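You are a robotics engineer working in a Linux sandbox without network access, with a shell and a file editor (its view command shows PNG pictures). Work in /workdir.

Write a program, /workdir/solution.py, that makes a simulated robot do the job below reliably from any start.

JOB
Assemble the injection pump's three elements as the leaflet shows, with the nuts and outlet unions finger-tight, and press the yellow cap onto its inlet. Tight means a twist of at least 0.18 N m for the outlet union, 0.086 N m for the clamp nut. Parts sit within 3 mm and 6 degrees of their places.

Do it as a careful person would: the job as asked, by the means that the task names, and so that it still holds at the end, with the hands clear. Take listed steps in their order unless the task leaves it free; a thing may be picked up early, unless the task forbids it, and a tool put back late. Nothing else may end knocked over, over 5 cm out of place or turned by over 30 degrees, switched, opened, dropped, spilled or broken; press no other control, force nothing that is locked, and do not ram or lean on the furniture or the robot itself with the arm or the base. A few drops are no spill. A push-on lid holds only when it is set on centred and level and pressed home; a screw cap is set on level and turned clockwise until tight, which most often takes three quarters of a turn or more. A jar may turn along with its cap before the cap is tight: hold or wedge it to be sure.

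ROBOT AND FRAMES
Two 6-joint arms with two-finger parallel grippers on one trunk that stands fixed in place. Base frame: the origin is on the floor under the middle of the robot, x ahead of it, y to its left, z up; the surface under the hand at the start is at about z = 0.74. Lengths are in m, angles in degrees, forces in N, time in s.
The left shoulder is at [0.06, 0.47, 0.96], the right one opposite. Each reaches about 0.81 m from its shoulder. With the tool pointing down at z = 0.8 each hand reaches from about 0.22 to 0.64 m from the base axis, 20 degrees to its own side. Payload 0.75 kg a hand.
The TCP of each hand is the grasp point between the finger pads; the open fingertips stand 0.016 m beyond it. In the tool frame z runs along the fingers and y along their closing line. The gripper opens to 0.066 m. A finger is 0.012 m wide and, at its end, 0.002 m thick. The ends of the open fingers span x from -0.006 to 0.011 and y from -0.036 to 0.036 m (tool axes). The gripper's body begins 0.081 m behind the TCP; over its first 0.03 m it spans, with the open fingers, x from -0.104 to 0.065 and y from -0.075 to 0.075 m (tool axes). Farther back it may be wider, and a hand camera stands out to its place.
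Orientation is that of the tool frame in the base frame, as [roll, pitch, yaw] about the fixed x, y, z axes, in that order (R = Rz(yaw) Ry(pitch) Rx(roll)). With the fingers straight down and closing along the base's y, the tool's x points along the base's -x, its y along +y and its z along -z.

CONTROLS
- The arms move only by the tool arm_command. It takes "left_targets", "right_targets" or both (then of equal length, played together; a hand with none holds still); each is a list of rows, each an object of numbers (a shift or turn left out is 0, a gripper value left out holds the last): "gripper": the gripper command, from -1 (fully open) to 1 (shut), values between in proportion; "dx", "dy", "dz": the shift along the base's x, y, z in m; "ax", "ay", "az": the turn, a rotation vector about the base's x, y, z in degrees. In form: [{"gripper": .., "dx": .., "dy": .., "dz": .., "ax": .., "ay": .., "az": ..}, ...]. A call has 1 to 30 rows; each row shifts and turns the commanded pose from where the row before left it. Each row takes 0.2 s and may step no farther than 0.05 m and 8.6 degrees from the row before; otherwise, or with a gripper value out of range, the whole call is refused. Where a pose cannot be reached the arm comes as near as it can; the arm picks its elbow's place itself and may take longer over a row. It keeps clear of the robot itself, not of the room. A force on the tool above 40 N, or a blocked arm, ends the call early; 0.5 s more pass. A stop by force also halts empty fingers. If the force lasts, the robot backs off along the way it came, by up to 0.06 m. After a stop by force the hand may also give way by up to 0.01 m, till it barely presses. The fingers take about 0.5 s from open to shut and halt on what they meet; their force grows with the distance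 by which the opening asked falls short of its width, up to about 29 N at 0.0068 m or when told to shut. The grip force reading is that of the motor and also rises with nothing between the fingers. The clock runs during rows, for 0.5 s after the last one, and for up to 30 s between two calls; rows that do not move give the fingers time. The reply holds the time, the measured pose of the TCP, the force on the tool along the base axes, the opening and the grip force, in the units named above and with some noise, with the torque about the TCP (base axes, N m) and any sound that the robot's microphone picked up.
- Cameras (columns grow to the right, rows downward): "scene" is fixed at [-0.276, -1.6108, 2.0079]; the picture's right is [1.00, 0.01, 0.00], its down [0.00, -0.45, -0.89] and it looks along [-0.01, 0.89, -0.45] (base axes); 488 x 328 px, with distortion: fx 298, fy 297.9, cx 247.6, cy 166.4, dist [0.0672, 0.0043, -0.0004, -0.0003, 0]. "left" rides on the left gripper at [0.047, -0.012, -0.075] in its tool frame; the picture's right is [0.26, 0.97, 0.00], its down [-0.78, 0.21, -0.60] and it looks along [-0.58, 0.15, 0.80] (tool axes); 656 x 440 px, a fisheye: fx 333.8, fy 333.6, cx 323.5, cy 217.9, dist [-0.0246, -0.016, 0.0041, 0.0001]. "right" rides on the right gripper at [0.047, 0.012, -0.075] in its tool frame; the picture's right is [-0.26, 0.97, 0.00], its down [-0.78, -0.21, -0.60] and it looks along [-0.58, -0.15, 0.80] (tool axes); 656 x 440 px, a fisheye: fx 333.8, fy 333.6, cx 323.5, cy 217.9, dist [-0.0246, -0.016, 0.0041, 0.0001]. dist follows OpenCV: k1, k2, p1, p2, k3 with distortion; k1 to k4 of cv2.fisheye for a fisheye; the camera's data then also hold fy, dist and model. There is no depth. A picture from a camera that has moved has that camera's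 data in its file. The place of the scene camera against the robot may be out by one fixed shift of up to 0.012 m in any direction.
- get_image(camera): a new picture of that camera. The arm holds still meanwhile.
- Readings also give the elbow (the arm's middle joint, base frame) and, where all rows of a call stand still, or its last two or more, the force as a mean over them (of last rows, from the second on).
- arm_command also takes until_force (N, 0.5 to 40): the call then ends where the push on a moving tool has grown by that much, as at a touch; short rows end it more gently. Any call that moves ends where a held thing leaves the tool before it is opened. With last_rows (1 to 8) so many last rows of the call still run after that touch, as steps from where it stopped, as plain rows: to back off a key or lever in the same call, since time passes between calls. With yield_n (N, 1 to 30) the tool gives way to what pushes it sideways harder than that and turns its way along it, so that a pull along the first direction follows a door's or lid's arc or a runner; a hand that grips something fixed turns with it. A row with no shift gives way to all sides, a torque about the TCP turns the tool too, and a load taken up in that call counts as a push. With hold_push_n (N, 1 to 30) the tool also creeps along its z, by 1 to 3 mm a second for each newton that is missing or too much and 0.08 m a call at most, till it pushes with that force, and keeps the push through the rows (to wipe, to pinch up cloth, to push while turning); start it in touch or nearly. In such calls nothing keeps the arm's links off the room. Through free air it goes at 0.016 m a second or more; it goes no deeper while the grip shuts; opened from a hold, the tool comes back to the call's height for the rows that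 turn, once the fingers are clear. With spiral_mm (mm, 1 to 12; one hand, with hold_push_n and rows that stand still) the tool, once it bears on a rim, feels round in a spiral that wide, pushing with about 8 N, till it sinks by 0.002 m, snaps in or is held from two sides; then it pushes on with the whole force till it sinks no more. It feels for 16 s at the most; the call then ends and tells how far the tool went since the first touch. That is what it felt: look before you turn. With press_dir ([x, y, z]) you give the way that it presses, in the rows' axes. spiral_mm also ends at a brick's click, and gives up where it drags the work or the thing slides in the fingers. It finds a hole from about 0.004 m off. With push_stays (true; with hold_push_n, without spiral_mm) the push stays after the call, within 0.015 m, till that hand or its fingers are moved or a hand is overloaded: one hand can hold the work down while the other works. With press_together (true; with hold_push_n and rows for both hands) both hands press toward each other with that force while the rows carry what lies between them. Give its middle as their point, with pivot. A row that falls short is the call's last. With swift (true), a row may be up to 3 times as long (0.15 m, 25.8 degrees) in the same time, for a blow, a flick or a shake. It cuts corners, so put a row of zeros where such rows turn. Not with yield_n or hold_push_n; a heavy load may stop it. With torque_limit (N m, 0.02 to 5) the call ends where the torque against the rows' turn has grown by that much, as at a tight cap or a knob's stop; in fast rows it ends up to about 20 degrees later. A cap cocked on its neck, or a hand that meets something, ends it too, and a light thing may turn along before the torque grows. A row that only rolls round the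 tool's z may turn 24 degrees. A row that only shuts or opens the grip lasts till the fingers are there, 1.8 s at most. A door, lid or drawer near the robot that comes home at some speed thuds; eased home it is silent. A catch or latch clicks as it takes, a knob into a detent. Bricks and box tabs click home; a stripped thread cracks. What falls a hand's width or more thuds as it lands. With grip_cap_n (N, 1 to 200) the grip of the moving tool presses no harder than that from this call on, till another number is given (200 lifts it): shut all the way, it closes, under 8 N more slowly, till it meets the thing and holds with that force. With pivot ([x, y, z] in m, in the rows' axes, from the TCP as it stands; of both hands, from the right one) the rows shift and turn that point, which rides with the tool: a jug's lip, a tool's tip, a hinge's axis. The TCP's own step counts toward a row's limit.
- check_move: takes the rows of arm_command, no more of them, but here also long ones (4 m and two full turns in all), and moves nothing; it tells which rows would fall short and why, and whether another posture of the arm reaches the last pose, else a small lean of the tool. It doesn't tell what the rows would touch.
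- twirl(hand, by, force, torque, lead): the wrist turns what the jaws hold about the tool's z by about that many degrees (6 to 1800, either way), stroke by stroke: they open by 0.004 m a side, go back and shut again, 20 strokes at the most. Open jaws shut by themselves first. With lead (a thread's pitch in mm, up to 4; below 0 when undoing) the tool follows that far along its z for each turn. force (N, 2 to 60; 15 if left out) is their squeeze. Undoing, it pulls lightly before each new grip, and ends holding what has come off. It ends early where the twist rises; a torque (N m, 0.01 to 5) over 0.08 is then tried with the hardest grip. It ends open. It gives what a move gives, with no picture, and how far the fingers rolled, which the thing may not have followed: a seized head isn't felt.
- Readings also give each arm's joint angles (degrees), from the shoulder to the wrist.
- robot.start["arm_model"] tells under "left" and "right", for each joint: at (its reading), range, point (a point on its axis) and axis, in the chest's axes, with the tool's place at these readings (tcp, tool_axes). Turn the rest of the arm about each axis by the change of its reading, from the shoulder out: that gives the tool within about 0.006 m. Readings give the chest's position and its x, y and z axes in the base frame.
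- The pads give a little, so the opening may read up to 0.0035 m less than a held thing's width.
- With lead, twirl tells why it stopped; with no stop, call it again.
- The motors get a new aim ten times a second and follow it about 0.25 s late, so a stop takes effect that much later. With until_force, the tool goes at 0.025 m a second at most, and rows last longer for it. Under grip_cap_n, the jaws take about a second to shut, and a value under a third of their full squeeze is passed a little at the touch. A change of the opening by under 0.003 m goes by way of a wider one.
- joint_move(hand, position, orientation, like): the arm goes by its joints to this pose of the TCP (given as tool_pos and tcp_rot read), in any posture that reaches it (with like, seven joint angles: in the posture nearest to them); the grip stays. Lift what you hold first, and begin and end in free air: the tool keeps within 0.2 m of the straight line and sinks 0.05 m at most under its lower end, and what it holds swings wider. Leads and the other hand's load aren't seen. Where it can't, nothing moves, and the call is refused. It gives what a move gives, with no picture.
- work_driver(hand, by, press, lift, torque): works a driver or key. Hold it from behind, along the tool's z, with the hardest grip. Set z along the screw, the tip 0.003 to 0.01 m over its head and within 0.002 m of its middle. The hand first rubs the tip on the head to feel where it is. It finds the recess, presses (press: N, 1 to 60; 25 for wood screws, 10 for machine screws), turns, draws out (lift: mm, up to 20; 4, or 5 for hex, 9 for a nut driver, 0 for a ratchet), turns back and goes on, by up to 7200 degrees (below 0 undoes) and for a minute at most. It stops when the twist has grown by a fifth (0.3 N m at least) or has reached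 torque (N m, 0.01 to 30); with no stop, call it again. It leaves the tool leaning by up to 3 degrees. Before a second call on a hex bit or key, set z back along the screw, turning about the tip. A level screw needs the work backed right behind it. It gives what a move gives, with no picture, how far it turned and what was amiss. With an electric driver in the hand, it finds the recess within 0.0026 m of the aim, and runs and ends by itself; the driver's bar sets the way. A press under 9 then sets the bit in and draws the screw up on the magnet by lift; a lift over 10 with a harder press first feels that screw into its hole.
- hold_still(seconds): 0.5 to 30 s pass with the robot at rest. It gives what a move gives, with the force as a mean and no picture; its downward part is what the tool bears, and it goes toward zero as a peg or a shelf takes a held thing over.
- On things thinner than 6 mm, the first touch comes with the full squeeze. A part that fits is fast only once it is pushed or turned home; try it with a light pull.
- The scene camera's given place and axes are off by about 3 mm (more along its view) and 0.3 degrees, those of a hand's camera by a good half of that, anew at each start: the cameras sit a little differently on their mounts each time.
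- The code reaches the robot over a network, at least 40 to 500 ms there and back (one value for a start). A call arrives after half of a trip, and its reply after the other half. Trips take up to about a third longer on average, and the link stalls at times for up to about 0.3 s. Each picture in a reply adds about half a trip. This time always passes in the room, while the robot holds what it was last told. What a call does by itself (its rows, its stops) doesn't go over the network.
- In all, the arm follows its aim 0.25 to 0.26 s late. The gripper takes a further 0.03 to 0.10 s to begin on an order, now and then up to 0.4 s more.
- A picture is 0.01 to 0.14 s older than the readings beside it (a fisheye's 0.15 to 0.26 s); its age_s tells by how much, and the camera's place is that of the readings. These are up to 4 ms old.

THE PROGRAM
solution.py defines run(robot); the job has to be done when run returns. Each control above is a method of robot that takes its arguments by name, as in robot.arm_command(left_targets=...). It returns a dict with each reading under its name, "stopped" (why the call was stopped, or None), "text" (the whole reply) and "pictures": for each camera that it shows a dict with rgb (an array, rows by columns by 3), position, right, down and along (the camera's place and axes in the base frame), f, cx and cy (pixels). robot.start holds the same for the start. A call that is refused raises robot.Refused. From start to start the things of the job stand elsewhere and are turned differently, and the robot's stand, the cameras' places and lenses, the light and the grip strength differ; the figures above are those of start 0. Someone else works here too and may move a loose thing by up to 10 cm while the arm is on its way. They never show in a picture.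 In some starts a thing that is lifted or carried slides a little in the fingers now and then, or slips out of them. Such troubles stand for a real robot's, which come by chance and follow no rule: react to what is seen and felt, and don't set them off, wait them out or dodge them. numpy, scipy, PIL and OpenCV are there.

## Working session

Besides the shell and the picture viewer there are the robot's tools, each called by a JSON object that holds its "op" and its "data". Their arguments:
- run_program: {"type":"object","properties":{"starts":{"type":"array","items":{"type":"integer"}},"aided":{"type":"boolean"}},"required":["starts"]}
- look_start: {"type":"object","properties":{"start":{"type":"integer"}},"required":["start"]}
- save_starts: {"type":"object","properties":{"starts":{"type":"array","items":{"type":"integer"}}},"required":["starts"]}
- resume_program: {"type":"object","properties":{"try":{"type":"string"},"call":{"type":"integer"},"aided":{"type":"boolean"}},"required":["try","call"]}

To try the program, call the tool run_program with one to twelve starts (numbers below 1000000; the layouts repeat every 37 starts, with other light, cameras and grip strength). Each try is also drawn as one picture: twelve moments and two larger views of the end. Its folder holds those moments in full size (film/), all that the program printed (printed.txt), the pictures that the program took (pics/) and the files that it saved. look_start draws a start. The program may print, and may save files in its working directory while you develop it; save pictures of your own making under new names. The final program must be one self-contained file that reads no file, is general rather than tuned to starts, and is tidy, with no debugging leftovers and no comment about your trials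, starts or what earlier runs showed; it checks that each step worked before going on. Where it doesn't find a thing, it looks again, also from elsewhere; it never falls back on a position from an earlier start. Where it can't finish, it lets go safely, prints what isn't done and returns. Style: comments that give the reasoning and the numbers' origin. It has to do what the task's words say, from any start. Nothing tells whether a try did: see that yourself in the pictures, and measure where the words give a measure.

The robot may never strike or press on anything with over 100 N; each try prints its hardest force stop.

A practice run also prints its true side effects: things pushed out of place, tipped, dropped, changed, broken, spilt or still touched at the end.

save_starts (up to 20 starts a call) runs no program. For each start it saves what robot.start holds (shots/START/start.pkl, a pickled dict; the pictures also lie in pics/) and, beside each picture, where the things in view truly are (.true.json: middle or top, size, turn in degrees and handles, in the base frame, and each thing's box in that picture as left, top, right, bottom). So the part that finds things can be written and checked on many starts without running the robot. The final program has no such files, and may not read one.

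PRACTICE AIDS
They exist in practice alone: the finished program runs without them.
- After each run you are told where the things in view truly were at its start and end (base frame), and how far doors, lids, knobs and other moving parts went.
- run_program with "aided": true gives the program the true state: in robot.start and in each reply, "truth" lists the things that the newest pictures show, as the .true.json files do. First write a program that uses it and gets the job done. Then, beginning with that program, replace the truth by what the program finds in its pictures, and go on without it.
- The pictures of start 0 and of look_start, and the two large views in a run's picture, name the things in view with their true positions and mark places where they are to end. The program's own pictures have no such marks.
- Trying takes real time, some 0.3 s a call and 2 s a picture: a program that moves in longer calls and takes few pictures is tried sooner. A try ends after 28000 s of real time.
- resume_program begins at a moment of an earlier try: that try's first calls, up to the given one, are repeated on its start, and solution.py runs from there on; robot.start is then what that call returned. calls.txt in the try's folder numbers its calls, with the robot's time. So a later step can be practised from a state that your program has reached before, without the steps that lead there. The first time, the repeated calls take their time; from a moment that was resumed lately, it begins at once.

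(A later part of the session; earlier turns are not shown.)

```bash
cd /workdir; cat src/24_fit.py src/26_models.py
```

```text
    def cover(self, points, margin):
        """Blank out the convex body spanned by these points (camera frame), and margin px round it."""
        mix = np.linspace(0, 1, 9)[:, None, None, None]
        chords = (mix * points[:, None] + (1 - mix) * points[None]).reshape(9, -1, 3)
        chords[..., 2] = np.maximum(chords[..., 2], 1 * MM)
        hull = cv2.convexHull(np.round(self.pixels(chords.reshape(-1, 3))).astype(np.int32))
        cv2.fillConvexPoly(self.clear, hull, 0)
        cv2.polylines(self.clear, [hull], True, 0, 2 * margin + 1)


def edge_rows(view, prisms, placed, others=()):
    """Edge points that the view should show: world points, pixels and picture normals."""
    eye = view.camera[:3, 3]
    spacing = 3.0 * np.linalg.norm(eye - placed[:3, 3]) / view.focal[0]
    points, tangents = visible_edges(prisms, apply(inverse(placed), eye), spacing)
    points, tangents = apply(placed, points), tangents @ placed[:3, :3].T
    pixels, normals = view.normals(points, tangents)
    seen = view.shows(pixels)
    for their_prisms, their_pose in others:
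        seen[seen] = ~hidden_by(their_prisms, their_pose, points[seen], eye)
    return points[seen], pixels[seen], normals[seen]


def pixel_rates(view, points, normals, origin):
    """How far each edge point moves across its edge (px) per twist of the body about origin."""
    pixels = view.project(points)
    slope = np.stack([((view.project(points + d) - pixels) * normals).sum(1) for d in np.eye(3) * 1e-5], 1) / 1e-5
    return np.hstack([slope, np.cross(points - origin, slope)])


def firmness(contrast):
    """Trust in a colour step, 0 to 1: grain makes steps of up to about 3 grey levels per pixel."""
    return contrast ** 2 / (contrast ** 2 + 6.0 ** 2)


class Fit:
    """A body's pose refined until its edges lie on colour steps in one or more views."""

    def __init__(self, views, prisms, start, prior, others=(), reaches=(5, 3, 2, 2), centre=None):
        """prior is the information (inverse covariance) of the twist away from centre (or start)."""
        self.pose, self.match, self.count, self.information = start, 0.0, 0, np.zeros((6, 6))
        centre = start if centre is None else centre
        bleed = 0.0     # bright sides bleed over dark ones by a part of a pixel
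        for reach in reaches:
            found = []
            for view in views:
                points, pixels, normals = edge_rows(view, prisms, self.pose, others)
                if len(points):
                    found.append([pixel_rates(view, points, normals, self.pose[:3, 3]),
                                  *view.steps(pixels, normals, reach)])
            if not found:
                return
            rates, offsets, contrast, side = (np.vstack(column) for column in zip(*found))
            trust, away, step = firmness(contrast), gap(self.pose, centre), np.zeros(6)
            for spread in np.geomspace(0.6 * reach, max(0.55, 0.2 * reach), 6):
                misses = offsets + bleed * side - (rates @ step)[:, None]
                weights = trust / (1 + (misses / spread) ** 2) ** 2
                best = np.arange(len(rates)), weights.argmax(1)
                rows = np.c_[rates, -side[best]]
                # Errors along one edge go together, so a point counts for less than its own scatter.
                normal = rows.T @ (rows * weights[best][:, None]) / 1.0 ** 2
                pull = rows.T @ (weights[best] * offsets[best]) / 1.0 ** 2
                normal[6, 6] += 1 / 0.3 ** 2
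                whole = normal.copy()
                whole[:6, :6] += prior
                pull[:6] -= prior @ away
                *step, bleed = np.linalg.solve(whole, pull)
                step = np.array(step)
            self.pose = nudge(self.pose, step)
        self.information = normal[:6, :6] - np.outer(normal[:6, 6], normal[6, :6]) / normal[6, 6]
        self.count = len(rates)
        self.match = float((trust * np.exp(-0.5 * (misses / 0.8) ** 2)).max(1).mean())

    def sure(self, match, count):
        return self.match >= match and self.count >= count


def best_fit(views, prisms, starts, prior, others=(), fit=None):
    """The best of the fits from several starts, given with the likeliest first.

    A fit only finds edges within about 1.5 mm of its start. Right ones match by 0.5 to 0.9, wrong ones
    by 0.2 to 0.5, so a later start has to do clearly better, and a match of 0.68 ends the search."""
    for start in starts:
        if fit and fit.sure(0.68, 40):
            break
        rival = Fit(views, prisms, start, prior, others, reaches=(6, 4, 3, 2, 2))
        if not fit or rival.sure(fit.match + 0.03, fit.count / 2) or rival.count > 2 * fit.count:
            fit = rival
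    return fit


def around(placed, step, axes=(0, 1)):
    """A pose, and then its neighbours a step away along these base axes."""
    shifts = sorted(itertools.product((0, -step, step), repeat=len(axes)), key=np.count_nonzero)
    return [pose(shift @ np.eye(3)[list(axes)]) @ placed for shift in shifts]


def firm(shift, tilt, spin=None):
    """Information of a pose known to these standard errors; shift may be one per axis."""
    return np.diag(1 / np.r_[np.ones(3) * shift, tilt, tilt, tilt if spin is None else spin] ** 2)


def about(information, axes, lever):
    """Information given in these axes about a point at lever from a body's origin, restated for Fit."""
    move = np.kron(np.eye(2), axes.T)
    move[:3, 3:] = axes.T @ np.cross(np.eye(3), lever).T
    return move.T @ information @ move



# ---------------------------------------------------------------- the gripper, the pump and its parts

FULL_OPENING = 66 * MM
PAD = np.array([3.5, 0, 13]) * MM       # the middle of the fingertips, where they pinch
TABLE = 0.74


def finger_edges(width):
    """The two long edges and the end of each finger's inner face, in the tool frame."""
    edges = [[(9.2, 3.8, 12.3), (13.9, 13.8, -10.9)], [(-3.4, 0.4, 11.4), (-20.5, 5.1, -36.3)],
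             [(1.4, -0.1, 16.4), (6.1, 0, 16.7)]]
    return [Mark((np.array(edge) + [0, width / MM / 2, 0]) * [1, side, 1]) for edge in edges for side in (-1, 1)]


def finger_hulls(width):
    """Convex pieces of both fingers in the tool frame, as the hand cameras show them."""
    blade = [(x, y, 14.7) for x in (-1.2, 8.7) for y in (0.3, 1.6)]
    blade += [(18.5, 5.5, -33), (18.5, 24.5, -33), (-22, 6.5, -42), (-22, 27, -42)]
    blade += [(x, y, -58) for x in (-27, 18) for y in (8.2, 27)]
    knuckle = [(16.5 + 10 * np.cos(a), y, -48 + 10 * np.sin(a)) for a in np.arange(12) * np.pi / 6 for y in (7, 28)]
    root = list(itertools.product((-22, 20), (8.5, 29), (-56, -82)))
    return [(np.array(piece) * MM + [0, width / 2, 0]) * [1, side, 1]
            for piece in (blade, knuckle, root) for side in (-1, 1)]


@functools.lru_cache
def gripper_points(opening):
    """Points all over the gripper's edges in the tool frame, to test for room."""
    boxes = [((-22, 22), (-75, 75), (-103, -78)),       # rail
             ((35, 66), (-28, 28), (-105, -72)),        # hand camera, on either hand
             ((-125, -40), (-25, 25), (-145, -92)),     # housing on the other side
             ((-42, 25), (-30, 30), (-200, -103))]      # wrist
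    hulls = finger_hulls(opening) + [np.array(list(itertools.product(*box))) * MM for box in boxes]
    points = np.vstack([np.linspace(a, b, int(np.linalg.norm(b - a) / (7 * MM)) + 2)
                        for hull in hulls for a, b in itertools.combinations(hull, 2)])
    cells = points / np.where(points[:, 2:] > -25 * MM, 3 * MM, 12 * MM)
    return points[np.unique(np.round(cells), axis=0, return_index=True)[1]]


# The pump's frame lies in the middle of its top face, with y along the row of elements.
ELEMENTS = (-50, 0, 50)
STUDS = (-90, 90)
PUMP_HEIGHT = 124 * MM
PLAIN = dict(rims=(False, False), sides=False)     # in the way, but with no sharp edges to go by
INLET = (-58, 72)
PUMP_BODY = [Prism(-124, -118, corners=oblong(156, 306), at=(0, -17.5), **PLAIN),
             Prism(-116, -8, corners=oblong(70, 208), **PLAIN),
             Prism(-116, -42, corners=oblong(86, 208), **PLAIN),
             Prism(-116, -14, corners=oblong(88, 55), at=(0, -131.5), **PLAIN),
             Prism(-95, -55, corners=oblong(50, 40), at=(-60, -22), **PLAIN),
             Prism(-95, -50, corners=oblong(40, 40), at=(0, 124), **PLAIN)]
PUMP = [Prism(-20, 0, corners=oblong(63.1, 204.3, 5.3), holes=[(0, y, 25) for y in ELEMENTS],
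              rims=(False, True), sides=False),
        *[Prism(0, 7.7, 17.7, at=(0, y)) for y in STUDS],
        *[Prism(7.7, 27.2, 7.6, at=(0, y)) for y in STUDS],
        *[Prism(0, 6, 5.8, at=(x, y), rims=(False, False)) for x in (-21, 21) for y in ELEMENTS],
        Mark([(-35.4, y, z) for y, z in ((47.5, -8.4), (-91.2, -8.4), (-91.2, -36.9), (47.5, -36.9), (47.5, -8.4))]),
        Mark([(-35.4, y, z) for y, z in ((13.1, -13.3), (-57.1, -13.3), (-57.1, -33.3), (13.1, -33.3), (13.1, -13.3))]),
        Prism(-3, -2, 11.5, at=INLET, holes=[(0, 0, 5.5)], rims=(False, True), sides=False),
        Prism(-16.4, -3, 13.8, at=INLET, rims=(False, False)),
        Prism(-22, -16.4, corners=np.fliplr(hexagon(18.8))[::-1], at=INLET),
        Prism(-50, -22, 26, at=INLET, **PLAIN),
        *PUMP_BODY]


class Kind:
    """A kind of part: its shape, how it rests and where it is gripped. Given in mm and degrees.

    holds: heights above its foot at which the pads can hold it, each with its width there.
    look: ranges of its warmth and brightness, see tint.
    rest: the height of its foot above the table as it is laid out, upright and perhaps in a holder.
    falls: the tilts with which it can come to rest on the bare table, on its side first.
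    period: the turn after which it looks the same; 0 if it is round.
    sign: what to look for while its turn is unknown."""

    def __init__(self, name, count, shape, holds, look, falls, rest=0, mass=0.02, period=0, holder=(), sign=None):
        self.name, self.count, self.shape, self.sign, self.holder = name, count, shape, sign or shape, list(holder)
        self.holds, self.look, self.mass, self.period = np.array(holds) * MM, np.array(look), mass, period * DEG
        self.grip, self.width = self.holds[0]       # the hold by which it is fitted
        self.keyed = period == 180                  # whether its turn matters on the pump
        self.height = max(prism.high for prism in shape)
        self.radius = max(prism.extent for prism in shape)
        self.points = np.vstack([points for prism in shape for z in (prism.low, prism.high)
                                 for points, _ in prism.rim(z, 4 * MM)])
        self.stances = [pose(rest * MM * UP)] + [self.stance(tilt * DEG) for tilt in falls]

    def stance(self, tilt):
        """Its pose when it rests on level zero with this tilt."""
        tilted = pose(axes=rot_x(tilt))
        return lifted(tilted, -apply(tilted, self.points)[:, 2].min())


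TOP, LOW, BARE = dict(rims=(False, True)), dict(rims=(True, False)), dict(rims=(False, False))
BARREL = Kind('barrel', 3, [Prism(0, 35, 22, **BARE),
                            Prism(35, 43, corners=lozenge(32, 15, 21), holes=[(x, 0, 6.8) for x in (-21, 21)]),
                            Prism(43, 60, 30, holes=[(0, 0, 22.4)], **TOP)],
              holds=[(54, 30), (8, 22)], look=((-1, 1), (-3, -0.7)), falls=(82, 0, 180), rest=6, mass=0.22, period=180,
              holder=[Prism(-6, 24, corners=oblong(45, 58), **PLAIN)],
              sign=[Prism(0, 35, 22, **LOW), Prism(35, 43, 32, **PLAIN), Prism(43, 60, 30, holes=[(0, 0, 22.4)], **TOP)])
PLATE = Kind('clamp plate', 1, [Prism(0, 6, corners=oblong(43.5, 203.5, 7.4),
                                      holes=[(0, y, 33.6) for y in ELEMENTS] + [(0, y, 11) for y in STUDS])],
             holds=[(0, 44)], look=((-1, 2), (-1, 1)), falls=(0,), rest=16, mass=0.3, period=180,
             holder=[Prism(-16, -1, corners=oblong(36, 160), **PLAIN)],
             sign=[Prism(0, 6, 60, holes=[(0, 0, 33.6)], **TOP)])
NUT = Kind('clamp nut', 2, [Prism(0, 1.9, 18.3), Prism(1.9, 10.6, corners=hexagon(13.5), holes=[(0, 0, 8.8)])],
           holds=[(10.6, 13.5), (1, 18)], look=((-0.2, 0.35), (-0.4, 0.5)), falls=(104, 180), period=60)
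SEAT = Kind('valve seat', 3, [Prism(0.3, 5.7, 21.7), Prism(5.7, 21.8, 14.7, holes=[(0, 0, 9.7)])],
            holds=[(20, 15), (2, 22)], look=((-0.2, 0.35), (-0.4, 0.5)), falls=(102, 180))
VALVE = Kind('delivery valve', 3, [Prism(1.2, 14.2, 6.9, **LOW), Prism(14.2, 21, 11.1), Prism(21, 26.3, 6.1, **TOP)],
             holds=[(20.5, 12)], look=((-0.2, 0.55), (-0.1, 1)), falls=(79, 0), rest=6,
             holder=[Prism(-6, 10, corners=oblong(28, 36), **PLAIN)])
SPRING = Kind('delivery spring', 3, [Prism(0.7, 17.3, 10.7, holes=[(0, 0, 10)])],
              holds=[(15.5, 12)], look=((-0.2, 0.9), (-2, -0.35)), falls=(90, 0), rest=6)
UNION = Kind('outlet union', 3, [Prism(0.4, 8.3, 21.8, **LOW), Prism(8.3, 29.8, corners=hexagon(26)),
                                 Prism(29.8, 42.1, 21.8), Prism(42.1, 57, 13.4, **BARE),
                                 Prism(57, 58, 11.6, holes=[(0, 0, 2.5)], sides=False, **TOP)],
             holds=[(27.5, 26), (38.5, 22), (52, 14)], look=((0.45, 3), (-0.5, 1)), falls=(90,), mass=0.14, period=60)
CAP = Kind('dust cap', 1, [Prism(0.4, 15.6, 19.9)], holds=[(10, 20), (6, 20)], look=((0.45, 3), (0.05, 1)),
           falls=(90, 180))
# In the order of search: what is found easily is kept out of the search for the rest.
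KINDS = (BARREL, UNION, PLATE, CAP, SEAT, NUT, SPRING, VALVE)
```

```bash
cd /workdir; cat src/30_arm.py src/40_calib.py
```

```text
# ---------------------------------------------------------------- one arm and its camera

# The joints are springs with friction: a joint rests up to BAND to either side of its command plus its
# sag, and creeps toward the middle. Measured with small steps; the load is that of these three masses.
MASSES = (0.8, 0.9, 0.35)       # kg at the elbow, the wrist and the TCP
SAG = np.array([0, 0.156, 0.104, 0, 0.6, 0]) * DEG      # per N m
BAND = np.array([0.13, 0.12, 0.28, 0.11, 0.12, 0.15]) * DEG
BAND_GROWTH = np.array([0, 0.084, 0, 0, 0, 0]) * DEG    # per N m
EMPTY = 3 * MM                  # jaws nearer than this hold nothing


class Arm:
    """One arm: its readings, their calibration, and moves that make up for the joints' friction."""

    def __init__(self, robot, hand):
        self.robot, self.hand = robot, hand
        self.errors = np.zeros(15)      # joint offsets, shift of the shoulder, twist of the gripper
        self.heard = ''                 # sounds since this was last cleared
        self.read(robot.start)
        self.aim = None                 # commanded joint angles, while they are known
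        self.read_mount = inverse(forward(hand, self.q)) @ read_camera(robot.start['pictures'][hand])
        self.mount = self.read_mount    # the camera's true place on the gripper
        self.opening = FULL_OPENING     # as commanded
        self.trim = np.zeros(6)         # sag that the model misses in this posture, with this load
        self.held = None                # the part in the jaws, with its pose in the tool frame
        self.parked = False

    def read(self, reply):
        self.reply = reply
        self.heard += str(reply.get('heard', ''))
        self.q = read_joints(reply, self.hand)
        self.width = reply[self.hand + '_grip_width']

    def tool_at(self, q, errors):
        return pose(errors[6:9]) @ forward(self.hand, q + errors[:6]) @ nudge(np.eye(4), errors[9:])

    @property
    def tool(self):
        return self.tool_at(self.q, self.errors)

    def joints_for(self, tool):
        """The readings at which the tool truly has this pose, or None beyond reach."""
        q = backward(self.hand, pose(-self.errors[6:9]) @ tool @ inverse(nudge(np.eye(4), self.errors[9:])))
        return None if q is None else q - self.errors[:6]

    def statics(self, q):
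        """Per joint, the sag and the half width of the friction band in this posture."""
        def energy(angles):
            tool, elbow, wrist = chain(self.hand, angles)
            return 9.81 * (np.dot(MASSES, [elbow[2], wrist[2], tool[2, 3]]) + burden * apply(tool, centre)[2])

        burden, centre = (self.held.kind.mass, self.held.pose[:3, 3]) if self.held else (0, PAD)
        load = np.array([energy(q) - energy(q + d) for d in np.eye(6) * 1e-5]) / 1e-5
        return SAG * load + self.trim, BAND + BAND_GROWTH * np.abs(load)

    def look(self):
        # A picture is up to 0.26 s older than its readings, so the arm must have come to rest.
        self.rest()
        picture = self.robot.get_image(camera=self.hand)['pictures'][self.hand]
        # The arm may creep on after a move, and the picture's own data are the newest reading.
        self.q = refine_joints(self.hand, self.q, read_camera(picture) @ inverse(self.read_mount))
        view = View(picture, self.tool @ self.mount)
        view.q = self.q
        self.mask_fingers(view)
        return view

    def mask_fingers(self, view):
        view.uncover()
        for hull in finger_hulls(self.width):
            view.cover(apply(inverse(self.mount), hull), 3)

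    def measure_mount(self, views):
        """Find the camera's true place from the open fingers, which stay sharp in a blend of pictures."""
        blend = View(dict(views[0].picture, rgb=np.mean([view.rgb for view in views], 0)), self.read_mount)
        fits = [Fit([blend], finger_edges(FULL_OPENING), pose(shift), firm(2.5 * MM, 0.15 * DEG), centre=np.eye(4))
                for shift in itertools.product((-2.4 * MM, 0, 2.4 * MM), repeat=3)]
        best = max(fits, key=lambda fit: fit.match)
        self.mount = inverse(best.pose) @ self.read_mount
        for view in views:
            view.camera = self.tool_at(view.q, self.errors) @ self.mount
            self.mask_fingers(view)
        return best.match > 0.8

    def order(self, control, **arguments):
        """Make a call. It is trouble if the call is refused or cut short, or if the jaws lose their part."""
        self.aim, self.parked = None, False
        try:
            self.read(control(**arguments))
        except self.robot.Refused as refusal:
            raise Trouble('a move was refused: %s' % refusal)
        if self.reply['stopped']:
            raise Trouble(self.reply['stopped'])
        self.check_hold()

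    def check_hold(self):
        if self.held and self.width < EMPTY:
            raise Trouble('the %s slipped out' % self.held.kind.name)

    def jump(self, aim):
        """Command joint angles outright. Rows only add to the last command, which no reading gives."""
        tool = forward(self.hand, aim)
        angles = Rotation.from_matrix(tool[:3, :3]).as_euler('xyz', degrees=True)
        self.order(self.robot.joint_move, hand=self.hand, position=list(tool[:3, 3]), orientation=list(angles),
                   like=list(np.insert(aim / DEG, 2, 0.0)))
        self.aim = aim

    def rest(self):
        """Put each command in the middle of its band, so that the arm stays where it is."""
        try:
            self.jump(self.q - self.statics(self.q)[0])
        except Trouble:
            # Against a joint's stop or a thing this can fail. The command is then at the readings, or near.
            self.aim = self.q
            self.check_hold()

    def play(self, aims, openings=None, **options):
        """Command these joint angles, one row each (split where a row would be too long)."""
        if self.aim is None:
            self.rest()
        rows, last, before = [], self.aim, forward(self.hand, self.aim)
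        # Shift, turn, and any one joint's step: with a longer one the robot might take another posture.
        longest = np.array([40 * MM, 8.5 * DEG, 12 * DEG]) * [1, *[2.4 if options.get('swift') else 1] * 2]
        for aim, self.opening in zip(aims, openings or [self.opening] * len(aims)):
            whole = [*np.linalg.norm(gap(forward(self.hand, aim), before).reshape(2, 3), axis=1), np.abs(aim - last).max()]
            for last in np.linspace(last, aim, int((whole / longest).max()) + 2)[1:]:
                after = forward(self.hand, last)
                step = gap(after, before) * np.repeat([1, 1 / DEG], 3)
                rows.append(dict(zip(('dx', 'dy', 'dz', 'ax', 'ay', 'az'), map(float, step)),
                                 gripper=float(np.clip(1 - 2 * self.opening / FULL_OPENING, -1, 1))))
                before = after
        for k in range(0, len(rows), 30):
            self.order(self.robot.arm_command, **{self.hand + '_targets': rows[k:k + 30]}, **options)
        # The robot shortens a command that it cannot reach, and it moves one that presses by itself.
        if 'hold_push_n' not in options and not any('out of reach' in key for key in self.reply):
            self.aim = last

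    def jaws(self, opening):
        if self.aim is None:
            self.rest()
        self.play([self.aim], [opening])

    def press(self, force):
        self.rest()
        self.play([self.aim] * 8, hold_push_n=force, press_dir=[0, 0, -1])

    def aims_for(self, path, slack=0.03 * DEG):
        """Commands for a run of joint angles: each joint's command leads it in the way it has to go."""
        aims, reached, way = [], self.q, np.zeros(6)
        for q in path:
            moving = np.abs(q - reached) > slack
            way, reached = np.where(moving, np.sign(q - reached), way), np.where(moving, q, reached)
            sag, band = self.statics(reached)
            aims.append(reached - sag + way * band)
        return aims

    def path_for(self, tools):
        path = [self.joints_for(tool) for tool in tools]
        if any(q is None for q in path):
            raise Trouble('a pose is out of reach')
        return path

    def follow(self, path):
        self.play(self.aims_for(path))

    def glide(self, tool, step=10 * MM):
        """Move along a straight line to a pose, easing in and out."""
        here = self.tool
        whole = gap(tool, here)
        count = int(1.5 * max(np.linalg.norm(whole[:3]) / step, np.linalg.norm(whole[3:]) / (5 * DEG))) + 2
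        self.follow(self.path_for(nudge(here, share * whole) for share in eased(count)))

    def steer(self, tool, point, tolerance):
        """Joint angles that bring a point of the tool to a pose nearby, moving as few joints as will do.

        The wrist's joints move the tool in finer steps than the others, at the price of a slight tilt."""
        here = self.tool @ pose(point)
        slope = np.array([gap(self.tool_at(self.q + d, self.errors) @ pose(point), here)
                          for d in np.eye(6) * 1e-5]).T / 1e-5 / tolerance[:, None]
        miss = gap(tool @ pose(point), here) / tolerance
        for joints in ([3, 4, 5], [0, 3, 4, 5], [1, 3, 4, 5], [2, 3, 4, 5], [0, 1, 3, 4, 5], [0, 2, 3, 4, 5]):
            step = np.zeros(6)
            step[joints] = np.linalg.lstsq(slope[:, joints], miss, rcond=None)[0]
            if np.abs(slope @ step - miss).max() < 0.6 and np.abs(step).max() < 3 * DEG:
                return self.q + step
        return self.path_for([tool])[0]

    def hone(self, tool, point, aside, high, radius=0):
        """Bring a point of the tool, and what lies within a radius of it, to its place.

        Every move scatters by 0.5 mm, so it may take a few."""
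        tolerance = np.r_[aside, aside, high, [min(1 * DEG, aside / (radius + MM))] * 3]
        for _ in range(4):
            miss = gap(tool @ pose(point), self.tool @ pose(point))
            note('hone', miss * U6)
            if np.linalg.norm([*miss[:2], miss[5] * radius]) < aside and abs(miss[2]) < high:
                return
            before, goal = self.q, self.steer(tool, point, tolerance)
            self.follow([goal])
            # Part of a miss comes back every time, so a part of it is allowed for from now on.
            self.trim = self.trim + 0.4 * (self.q - goal) * (goal != before)


# ---------------------------------------------------------------- finding the pump, and calibrating on it

def spot_pump(view, expected=None):
    """The pump in a picture from a camera that is only roughly calibrated, or None.

    On a map of the level of its top face, the bores are three dark discs in a bright row."""
    cell, level = 2 * MM, TABLE + PUMP_HEIGHT
    offsets = np.arange(-150, 151) * cell
    grid = np.stack(np.broadcast_arrays(view.camera[0, 3] + offsets[:, None], view.camera[1, 3] + offsets, level), -1)
    pixels = view.project(grid)
    grey, shown = view.sample(view.smooth, pixels).mean(-1), view.shows(pixels).astype(np.float32)
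    radius = np.hypot(*np.mgrid[-10:11, -10:11]) * cell

    def mean(low, high):
        kernel = np.float32((radius >= low) & (radius < high))
        return cv2.filter2D(grey * shown, -1, kernel) / (cv2.filter2D(shown, -1, kernel) + 0.05 * kernel.sum())

    darkness = (mean(15 * MM, 20 * MM) - mean(0, 10 * MM)) * shown
    guesses = []
    for yaw, scale in itertools.product(np.arange(0, 180, 4) * DEG, (0.92, 1.0, 1.08)):
        step = rot_z(yaw)[:2, 1] * ELEMENTS[2] * MM * scale / cell
        row = np.minimum.reduce([cv2.warpAffine(darkness, np.c_[np.eye(2), k * step[::-1]], darkness.shape)
                                 for k in (-1, 0, 1)])
        spot = np.unravel_index(row.argmax(), row.shape)
        # A row that looks longer than it is lies nearer to the camera.
        guesses.append((row[spot], view.camera[:3, 3] + (grid[spot] - view.camera[:3, 3]) / scale, yaw))
    starts = [pose(place, rot_z(yaw + half)) for _, place, yaw in sorted(guesses, key=lambda guess: -guess[0])[:3]
              for half in (0, np.pi)]
    if expected is not None:
        # Closer than the bores are to each other, so that the row cannot be taken one bore off.
        starts = [start for start in starts if np.linalg.norm(gap(start, expected) / np.repeat([0.04, 0.4], 3)) < 1]
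        starts.append(expected)
    fits = [Fit([view], PUMP, start, firm(10 * MM, 4 * DEG), reaches=(12, 8, 5, 3, 2, 2)) for start in starts]
    # The top face is symmetric; the name plate and the inlet add evidence for the right way round.
    best = max(fits, key=lambda fit: (fit.match - 0.35) * fit.count)
    return best if best.sure(0.55, 250) else None


class Calibration:
    """Both arms' errors and the pump's pose, solved together from all sightings of the pump."""

    # Standard errors of an arm: the task gives 2 to 6 degrees at the tool, most of it in the wrist.
    ARM = np.r_[[0.7 * DEG] * 3, [2.5 * DEG] * 3, [1.5 * MM] * 3, [0.7 * MM] * 3, [0.1 * DEG] * 3]
    # The pump stands level on the table, anywhere and turned any way.
    STAND = np.array([1, 1, 3 * MM, 0.05 * DEG, 0.05 * DEG, 1])

    def __init__(self, arms):
        self.arms, self.sightings, self.pump = list(arms), [], None

    def add(self, arm, view, fit):
        seen = inverse(view.camera) @ fit.pose
        if self.pump is None:
            self.pump = pose([*fit.pose[:2, 3], TABLE + PUMP_HEIGHT], rot_z(yaw_of(fit.pose)))
        # The camera's pose is off by some 0.2 mm and 0.04 degrees that the errors do not explain.
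        lever = np.eye(6)
        lever[:3, 3:] = np.cross(np.eye(3), fit.pose[:3, 3] - view.camera[:3, 3]).T
        spread = 2 * np.linalg.inv(fit.information + np.eye(6)) + lever @ np.linalg.inv(firm(0.2 * MM, 0.04 * DEG)) @ lever.T
        self.sightings.append([arm, view.q, seen, np.linalg.cholesky(np.linalg.inv(spread)).T, None])

    def solve(self, afresh=False):
        """Gauss-Newton steps that give less weight to sightings far from the rest."""
        spreads = np.r_[self.ARM, self.ARM, self.STAND]
        for _ in range(5):
            level = pose([*self.pump[:2, 3], TABLE + PUMP_HEIGHT], rot_z(yaw_of(self.pump)))
            rows = [np.diag(1 / spreads)]
            misses = [np.r_[self.arms[0].errors, self.arms[1].errors, gap(self.pump, level)] / spreads]
            for sighting in self.sightings:
                arm, q, seen, whiten, slope = sighting
                here = arm.tool_at(q, arm.errors) @ arm.mount @ seen
                if afresh or slope is None:
                    slope = sighting[4] = np.array([gap(arm.tool_at(q, arm.errors + d) @ arm.mount @ seen, here)
                                                    for d in np.eye(15) * 1e-5]).T / 1e-5
                miss = whiten @ gap(here, self.pump)
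                weight = (1 + miss @ miss / 12) ** -0.5
                row = np.zeros((6, 36))
                row[:, 15 * self.arms.index(arm):][:, :15], row[:, 30:] = slope, -np.eye(6)
                rows.append(weight * whiten @ row)
                misses.append(weight * miss)
            step = -np.linalg.lstsq(np.vstack(rows), np.concatenate(misses), rcond=None)[0]
            for arm, part in zip(self.arms, (step[:15], step[15:30])):
                arm.errors = arm.errors + part
            self.pump = nudge(self.pump, step[30:])
```

```bash
cd /workdir; cat src/42_search.py src/50_bench.py
```

```text
# ---------------------------------------------------------------- finding the parts

WAYS = 8        # edge directions told apart


def edge_maps(view):
    """Per edge direction, how clearly (in per cent) such an edge runs through or next to each pixel."""
    dx, dy = (cv2.Sobel(view.smooth, -1, *order, scale=1 / 8) for order in ((1, 0), (0, 1)))
    xx, xy, yy = (dx * dx).mean(2), (dx * dy).mean(2), (dy * dy).mean(2)
    maps = []
    for angle in np.arange(WAYS) * np.pi / WAYS:
        across = xx * np.sin(angle) ** 2 - xy * np.sin(2 * angle) + yy * np.cos(angle) ** 2
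        maps.append(cv2.GaussianBlur(np.float32((across / (xx + yy + 3.0 ** 2)) ** 3), (0, 0), 0.7))
    # Clutter answers in all directions at once, which must not count.
    return np.int8(np.rint(100 * (np.array(maps) - np.mean(maps, 0))))


def edge_evidence(view, maps, pixels, runs):
    """Summed answer of the edge maps at these edge points, and how many of them are in sight."""
    column, row = np.moveaxis(np.clip(np.rint(pixels).astype(int), 0, np.array(maps.shape[:0:-1]) - 1), -1, 0)
    way = np.rint(np.arctan2(runs[..., 1], runs[..., 0]) * WAYS / np.pi).astype(int) % WAYS
    shown = view.clear[row, column]
    return np.array([(maps[way, row, column] * shown).sum(-1) / 100, shown.sum(-1)]) / pixels.shape[-2]


@functools.lru_cache(None)
def outline(kind, laid_out, slope):
    """Edges of a part taken as round, about its middle, seen from this slope to its end faces."""
    middle, way = kind.height / 2 * UP, rot_y(-slope)[:, 0]
    points, tangents = visible_edges(kind.sign + kind.holder * laid_out, middle + 0.25 * way, 3 * MM)
    return points - middle, tangents, (points - middle) @ way


def round_evidence(view, maps, kind, laid_out, middles, axis):
    """Evidence for a part with its middle at each of these points and its axis this way."""
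    back = view.camera[:3, 3] - middles
    distance, toward = np.linalg.norm(back, axis=1), back - np.outer(back @ axis, axis)
    toward /= np.linalg.norm(toward, axis=1)[:, None] + 1e-9
    anchors = view.project(middles)
    scale = np.stack([view.project(middles + MM * way) - anchors
                      for way in (toward, np.cross(axis, toward), axis)], 1) / MM
    slopes = np.rint(np.arcsin(back @ axis / distance) / (8 * DEG)) * 8 * DEG
    evidence = np.zeros((2, len(middles)))
    for slope in np.unique(slopes):
        chosen = slopes == slope
        points, tangents, nearer = outline(kind, laid_out, slope)
        offsets = points @ scale[chosen] / (1 - nearer / distance[chosen, None])[..., None]
        evidence[:, chosen] = edge_evidence(view, maps, anchors[chosen, None] + offsets, tangents @ scale[chosen])
    return evidence


class Part:
    def __init__(self, kind, placed):
        self.kind, self.pose = kind, placed

    @property
    def middle(self):
        return apply(self.pose, self.kind.height / 2 * UP)

    @property
    def stands(self):
        return tilt_of(self.pose) < 10 * DEG

    def prior(self):
        """What is known of its pose when it has just been spotted."""
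        if self.stands:
            return firm([3 * MM, 3 * MM, 1 * MM], 0.2 * DEG, 6 * DEG)
        return about(firm([3 * MM, 3 * MM, 1.5 * MM], 4 * DEG, 6 * DEG), np.eye(3), self.middle - self.pose[:3, 3])


class Scan:
    """A search of the table in a set of views."""

    CELL = 2.5 * MM

    def __init__(self, views, pump, low=(0.26, -0.58), high=(0.76, 0.58)):
        self.views, self.maps = views, {view: edge_maps(view) for view in views}
        self.busy = {view: cv2.blur(np.uint8(maps.max(0)), (17, 17)) for view, maps in self.maps.items()}
        axes = [np.arange(a, b, self.CELL) for a, b in zip(low, high)]
        self.grid = np.stack(np.meshgrid(*axes, [TABLE], indexing='ij'), -1)[:, :, 0]
        self.others = [(PUMP_BODY, pump)]
        # A part may also have fallen onto the pump's base plate.
        self.grid[self.under(PUMP_BODY[:1], pump, 0), 2] += PUMP_BODY[0].high - PUMP_BODY[0].low
        self.free = ~self.under(PUMP_BODY[1:], pump)

    def under(self, prisms, placed, margin=5 * MM):
        """The cells that a body stands on or over."""
        cells = np.zeros(self.grid.shape[:2], bool)
        for prism in prisms:
            level = apply(placed, [*prism.at, (prism.low + prism.high) / 2]) * UP
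            cells |= prism.distance(apply(inverse(placed), self.grid * (1 - UP) + level)) < margin
        return cells

    def claim(self, part, holder=()):
        """Keep a part's cells out of the further search. Tells whether it was not taken for another one."""
        cell = np.rint((part.middle - self.grid[0, 0])[:2] / self.CELL).astype(int)
        free = self.free[tuple(np.clip(cell, 0, np.array(self.free.shape) - 1))]
        if free:
            self.free &= ~self.under([*part.kind.shape, *holder], part.pose)
        return free

    def sight(self, middles):
        """Per view, the weight of its say on each point, and whether it shows anything but table there."""
        weights, busy = np.zeros((2, len(self.views), len(middles)), np.float32)
        for k, view in enumerate(self.views):
            eye = view.camera[:3, 3]
            distance = np.linalg.norm(middles - eye, axis=1)
            near = np.flatnonzero(distance < 0.4)
            pixels = view.project(middles[near])
            weights[k, near] = view.shows(pixels) * (0.25 / distance[near]) ** 2
            busy[k, near] = view.sample(self.busy[view], pixels) > 6
            near = np.flatnonzero(busy[k] * weights[k])
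            for prisms, placed in self.others:
                weights[k, near] *= ~hidden_by(prisms, placed, middles[near], eye)
        return weights, busy

    def guesses(self, kind, stance, count):
        """The poses in this stance that look most like the part, over all views, each with its score."""
        laid_out, part = stance is kind.stances[0], Part(kind, stance)
        middles = self.grid[self.free] + part.middle * UP
        weights, busy = self.sight(middles)
        likely = np.flatnonzero((weights * busy).sum(0) > 0.5 * weights.sum(0))
        # On its side, turns that move its ends by a cell each.
        yaws = np.arange(0, 2 * np.pi, min(2 * self.CELL / kind.height, 15 * DEG)) if abs(stance[2, 2]) < 0.9 else [0]
        total = np.zeros((len(yaws), 2, len(likely)))
        for view, weight, shows in zip(self.views, weights[:, likely], busy[:, likely]):
            total[:, 1] += weight * (1 - shows)
            chosen = np.flatnonzero(weight * shows)
            for row, yaw in zip(total, yaws):
                row[:, chosen] += weight[chosen] * round_evidence(view, self.maps[view], kind, laid_out,
                                                                  middles[likely[chosen]], rot_z(yaw) @ stance[:3, 2])
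        scores = total[:, 0] / (total[:, 1] + 0.5)
        score, cells = np.zeros(self.free.shape), tuple(np.argwhere(self.free)[likely].T)
        score[cells] = scores.max(0)
        peaks = np.flatnonzero(((score == cv2.dilate(score, np.ones((7, 7)))) & (score > 0.07))[cells])
        peaks = sorted(peaks, key=lambda peak: -scores[:, peak].max())[:count]
        return [(scores[:, peak].max(), pose(middles[likely[peak]], rot_z(yaws[scores[:, peak].argmax()]))
                 @ pose(-part.middle) @ stance) for peak in peaks]

    def best_turn(self, views, kind, shape, placed):
        """The pose turned about the part's own axis so that it suits the edges in the views best."""
        def evidence(turned):
            total = np.zeros(2)
            for view in views:
                _, pixels, normals = edge_rows(view, shape, turned)
                if len(pixels):
                    total += edge_evidence(view, self.maps[view], pixels, normals[:, ::-1] * [1, -1]) * len(pixels)
            return total[0] / (total[1] + 20)

        turns = np.arange(0, max(kind.period, DEG), max(2.5 * MM / kind.radius, 2 * DEG))
        return max((placed @ spun(angle) for angle in turns), key=evidence)

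    def candidates(self, kind, stances, count):
        """What may be parts of a kind in these stances, each with how convincing it is."""
        for stance in stances:
            shape = kind.shape + kind.holder * (stance is kind.stances[0])
            for score, placed in self.guesses(kind, stance, count + 5):
                part = Part(kind, placed)
                views = sorted((view for view in self.views if view.shows(view.project(part.middle[None]))[0]),
                               key=lambda view: np.linalg.norm(view.camera[:3, 3] - part.middle))[:3]
                if views and colour_suits(views, part):
                    fit = Fit(views, shape, self.best_turn(views[:2], kind, shape, placed), part.prior(),
                              self.others, reaches=(4, 3, 2))
                    if fit.sure(0.42, 15):
                        yield fit.match + score, Part(kind, fit.pose), stance is kind.stances[0]


def tint(views, part):
    """Warmth (red against blue) and brightness of a part, as logarithms relative to the table."""
    kind = part.kind
    ring = along_ring((0, 0), 0.33 * kind.width, 0, 1)[0]
    points = apply(part.pose, np.vstack([ring + share * kind.height * UP for share in (0.6, 0.85)]))
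    colours = [np.zeros((0, 3))]
    for view in views:
        pixels = view.project(points)
        colours.append(np.log((view.sample(view.smooth, pixels)[view.shows(pixels)] + 8) / (view.table_colour() + 8)))
    red, green, blue = np.vstack(colours).T
    return (np.percentile(red - blue, 100 if kind is CAP else 50), np.median(green)) if len(red) else (np.nan, np.nan)


def colour_suits(views, part):
    values = tint(views, part)
    return bool(((part.kind.look[:, 0] < values) & (values < part.kind.look[:, 1])).all())


# ---------------------------------------------------------------- the bench: what stands where, and ways between

def room(points, bodies, enough, floor=TABLE):
    """Per set of points (last axes: points, xyz), the distance to the table or the nearest body, up to enough."""
    flat = points.reshape(-1, 3)
    least = np.minimum(points[..., 2] - floor, enough).ravel()
    low, high = flat.min(0), flat.max(0)
    for prisms, placed in bodies:
        axis = placed[:3, 2]
        for prism in prisms:
            if isinstance(prism, Mark):
                continue
            middle = apply(placed, [*prism.at, (prism.low + prism.high) / 2])
            reach = (prism.high - prism.low) / 2 * np.abs(axis) + prism.extent * np.sqrt(1.0001 - axis ** 2) + enough
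            if np.all((low - reach < middle) & (middle < high + reach)):
                near = np.flatnonzero(flat[:, 2] < middle[2] + reach[2])
                near = near[np.all(np.abs(flat[near] - middle) < reach, axis=1)]
                least[near] = np.minimum(least[near], prism.distance(apply(inverse(placed), flat[near])))
    return least.reshape(points.shape[:-1]).min(-1)


def comfortable(q, slack=0):
    """Whether a posture keeps off the joint stops, the straight elbow and the straight wrist."""
    return q is not None and bool(np.all((q + slack > np.radians([-160, -95, 33, -165, 12, -165]))
                                         & (q - slack < np.radians([160, 67, 170, 165, 120, 165]))))


def facing(target, heading, lean, roll, distance):
    """A tool pose from which the camera sees the target just below the fingertips."""
    axes = leaning(heading, lean) @ rot_z(roll)
    return pose(target - axes @ (distance * rot_y(-18 * DEG)[:, 2] + [0.047, 0, -0.075]), axes)


class Bench:
    """What the robot knows of the table, and moves that keep clear of it all."""

    def __init__(self, robot):
        self.arms = {hand: Arm(robot, hand) for hand in HANDS}
        self.calibration = Calibration(self.arms.values())
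        self.loose = []
        self.racks = []                 # the parts that have a holder, as they were laid out
        self.unfound = {}               # what the last hunt left missing
        self.refuted = []               # parts that a search gave, but that a close look did not find
        self.built = {}                 # per place on the pump, the part there with its pose in the pump's frame
        self.assembly = PUMP            # the pump with these, as one shape
        self.focus = np.array([0.5, 0, TABLE])      # where the work last was, and a search begins

    @property
    def pump(self):
        return self.calibration.pump

    def record(self, place, part):
        """Note the part at a place, or None. Only those that fit snugly give edges to go by."""
        self.built = {where: what for where, what in {**self.built, place: part}.items() if what}
        self.assembly = PUMP + [prism.moved(each.pose, plain=each.kind not in (BARREL, SEAT))
                                for each in self.built.values() for prism in each.kind.shape]

    def bodies(self, but=None):
        return (([] if self.pump is None else [(self.assembly, self.pump)])
                + [(rack.kind.holder, rack.pose) for rack in self.racks]
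                + [(part.kind.shape, part.pose) for part in self.loose if part is not but])

    def room_along(self, arm, tools, opening):
        points = gripper_points(round(opening, 3))
        if arm.held:
            points = np.vstack([points, apply(arm.held.pose, arm.held.kind.points)])
        return room(np.array([apply(tool, points) for tool in tools]), self.bodies(), 30 * MM)

    def use(self, hand):
        """The arm of this hand, once the other one is out of its way."""
        self.park(self.other(self.arms[hand]))
        return self.arms[hand]

    def other(self, arm):
        return self.arms[HANDS[arm.hand == 'left']]

    def park(self, arm):
        if not arm.parked:
            self.travel(arm, pose(SHOULDER[arm.hand] * [0, 0.9, 0] + [0.28, 0, TABLE + 0.29], leaning(0, 0)))
            arm.parked = True

    def travel(self, arm, tool, opening=None):
        """Swing to a pose by the joints, in as high an arc as it takes to clear everything."""
        goal, start, arcs = arm.path_for([tool])[0], arm.q, []
        for rise in np.array([0, 3, 6, 10, 15, 21, 28]) * DEG:
            share = eased(int((np.abs(goal - start).max() + 2 * rise) / (6 * DEG)) + 4)[:, None]
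            across = share ** 2 * (3 - 2 * share) if rise else share
            path = start + across * (goal - start) - rise * np.sin(np.pi * share) * np.eye(6)[1]
            tools = [arm.tool_at(q, arm.errors) for q in np.vstack([start, path])]
            free = self.room_along(arm, tools, max(arm.width, opening or 0))
            places = np.array([each[:3, 3] for each in tools])
            # 25 mm of room for the arm's lag, except near the ends, where it moves slowly.
            needed = np.minimum.reduce([free[end] - 2 * MM + 0.2 * np.linalg.norm(places - places[end], axis=1)
                                        for end in (0, -1)])
            arcs.append(((free - np.minimum(needed, 25 * MM)).min(), path))
            if arcs[-1][0] >= 0:
                break
        spare, path = max(arcs, key=lambda arc: arc[0])
        higher = lifted(arm.tool, 50 * MM)
        if spare < 0 and higher[2, 3] < TABLE + 0.2 and comfortable(arm.joints_for(higher)):
            arm.glide(higher)
            return self.travel(arm, tool, opening)
        note('travel short of room', spare / MM) if spare < 0 else None
        arm.opening, arm.trim = arm.opening if opening is None else opening, np.zeros(6)
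        arm.follow(path)

    def survey_poses(self, hand, shifted=False):
        """Views from 0.2 m over the arm's side of the table: high enough for the tallest thing."""
        side = -MIRROR[hand]
        spots = [(0.38, 0.22, 0), (0.38, 0.39, 0), (0.48, 0.39, 5), (0.58, 0.39, 12), (0.58, 0.22, 15), (0.48, 0.21, 5)]
        if shifted:
            spots = [(0.33, 0.08, 0), (0.33, 0.3, 0), (0.42, 0.49, 0), (0.56, 0.48, 10), (0.62, 0.31, 20), (0.52, 0.3, 5)]
        return [pose([x, side * y, TABLE + 0.21], leaning(0, lean * DEG)) for x, y, lean in spots]

    def pictures(self, arm, tools):
        views = []
        for tool in tools:
            self.travel(arm, tool, FULL_OPENING)
            views.append(arm.look())
        return views

    def sight_pump(self, arm, view):
        """Calibrate on one more picture of the bare pump."""
        view.camera = arm.tool_at(view.q, arm.errors) @ arm.mount
        fit = spot_pump(view, self.pump)
        if fit:
            self.calibration.add(arm, view, fit)
            self.calibration.solve(afresh=True)
        return bool(fit)

    def calibrate(self, hand):
        """Survey one side of the table and calibrate that arm on the pump. Gives the survey's views."""
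        arm, side = self.use(hand), -MIRROR[hand]
        views = self.pictures(arm, self.survey_poses(hand))
        if not arm.measure_mount(views):
            views += self.pictures(arm, self.survey_poses(hand, shifted=True))
            arm.measure_mount(views)
        views += self.pictures(arm, [pose([0.38, 0.07 * side, TABLE + 0.23], leaning(0, 0))])
        for x, y, heading in ((0.47, 0.1, -15), (0.4, 0.05, -30), (0.5, 0.25, -10), (0.45, -0.02, -45)):
            if self.pump is None:
                tool = pose([x, y * side, TABLE + 0.28], leaning(heading * side * DEG, 27 * DEG))
                self.sight_pump(arm, self.pictures(arm, [tool])[0])
        if self.pump is None:
            raise Trouble('the pump was not found')
        # Widely different wrist postures tell the joints' offsets apart.
        middle, missed, seen = self.pump[:3, 3], [], 0
        for swing, lean, roll in ((0, 35, -35), (28, 44, 0), (-18, 46, -10), (-25, 38, 30), (15, 38, 30), (10, 42, -20)):
            tool = facing(middle, bearing(hand, middle) + side * swing * DEG, lean * DEG, side * roll * DEG, 0.215)
            if seen < 4 and comfortable(arm.joints_for(tool)):
                missed += self.pictures(arm, [tool])
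                # A picture that gave nothing may do so now that the camera's pose is known better.
                left = [view for view in missed[::-1] if not self.sight_pump(arm, view)]
                seen, missed = seen + len(missed) - len(left), left
        if seen < 3:
            raise Trouble('the %s arm could not be calibrated on the pump' % hand)
        return views

    def survey(self):
        views = {hand: self.calibrate(hand) for hand in HANDS}
        for hand, arm in self.arms.items():
            for view in views[hand]:
                view.camera = arm.tool_at(view.q, arm.errors) @ arm.mount
        self.search(views['left'] + views['right'], fallen=False)
        self.hunt()

    def missing(self):
        """Per kind, how many parts are unaccounted for."""
        known = [*self.loose, *self.built.values(), *(arm.held for arm in self.arms.values() if arm.held)]
        counts = {kind: kind.count - sum(part.kind is kind for part in known) for kind in KINDS}
        return {kind: count for kind, count in counts.items() if count > 0}

    def search(self, views, fallen, least=0):
        """Take note of the missing parts that these views show at least so convincingly."""
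        def doubt(part):
            return sum(0.15 for old in self.refuted
                       if old.kind is part.kind and np.linalg.norm(old.middle - part.middle) < 8 * MM)

        scan = Scan(views, self.pump)
        for part in self.loose:
            scan.claim(part)
        for kind, count in self.missing().items():
            found = [(rating - doubt(part), part, kind.holder * laid_out) for rating, part, laid_out
                     in scan.candidates(kind, kind.stances if fallen else kind.stances[:1], count)]
            for rating, part, holder in sorted(found, key=lambda entry: -entry[0]):
                note('  candidate', kind.name, rating, part.middle / MM, tilt_of(part.pose) / DEG, Truth(views, kind, part.pose, self)) if fallen else None
                if rating > least and kind in self.missing() and scan.claim(part, holder):
                    note('found', kind.name, rating, part.middle / MM) if fallen else None
                    self.loose.append(part)
                    self.racks += [Part(kind, part.pose)] * bool(holder)

    def hunt(self):
        """Look for what is missing in ever more pictures, beginning where the work last was.

        Until the whole table has been seen, only a clear find counts."""
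        posts = [(hand, tool) for hand in HANDS for tool in self.survey_poses(hand) + self.survey_poses(hand, True)]
        posts.sort(key=lambda post: np.linalg.norm(post[1][:2, 3] - self.focus[:2] - [0.02, 0]))
        views = []
        for batch, least in ((posts[:4], 0.85), (posts[4:12], 0.75), (posts[12:], 0.55)):
            if self.missing():
                for hand, tool in sorted(batch, key=lambda post: post[0]):
                    views += self.pictures(self.use(hand), [tool])
                self.search(views, True, least)
        self.unfound = self.missing()
```

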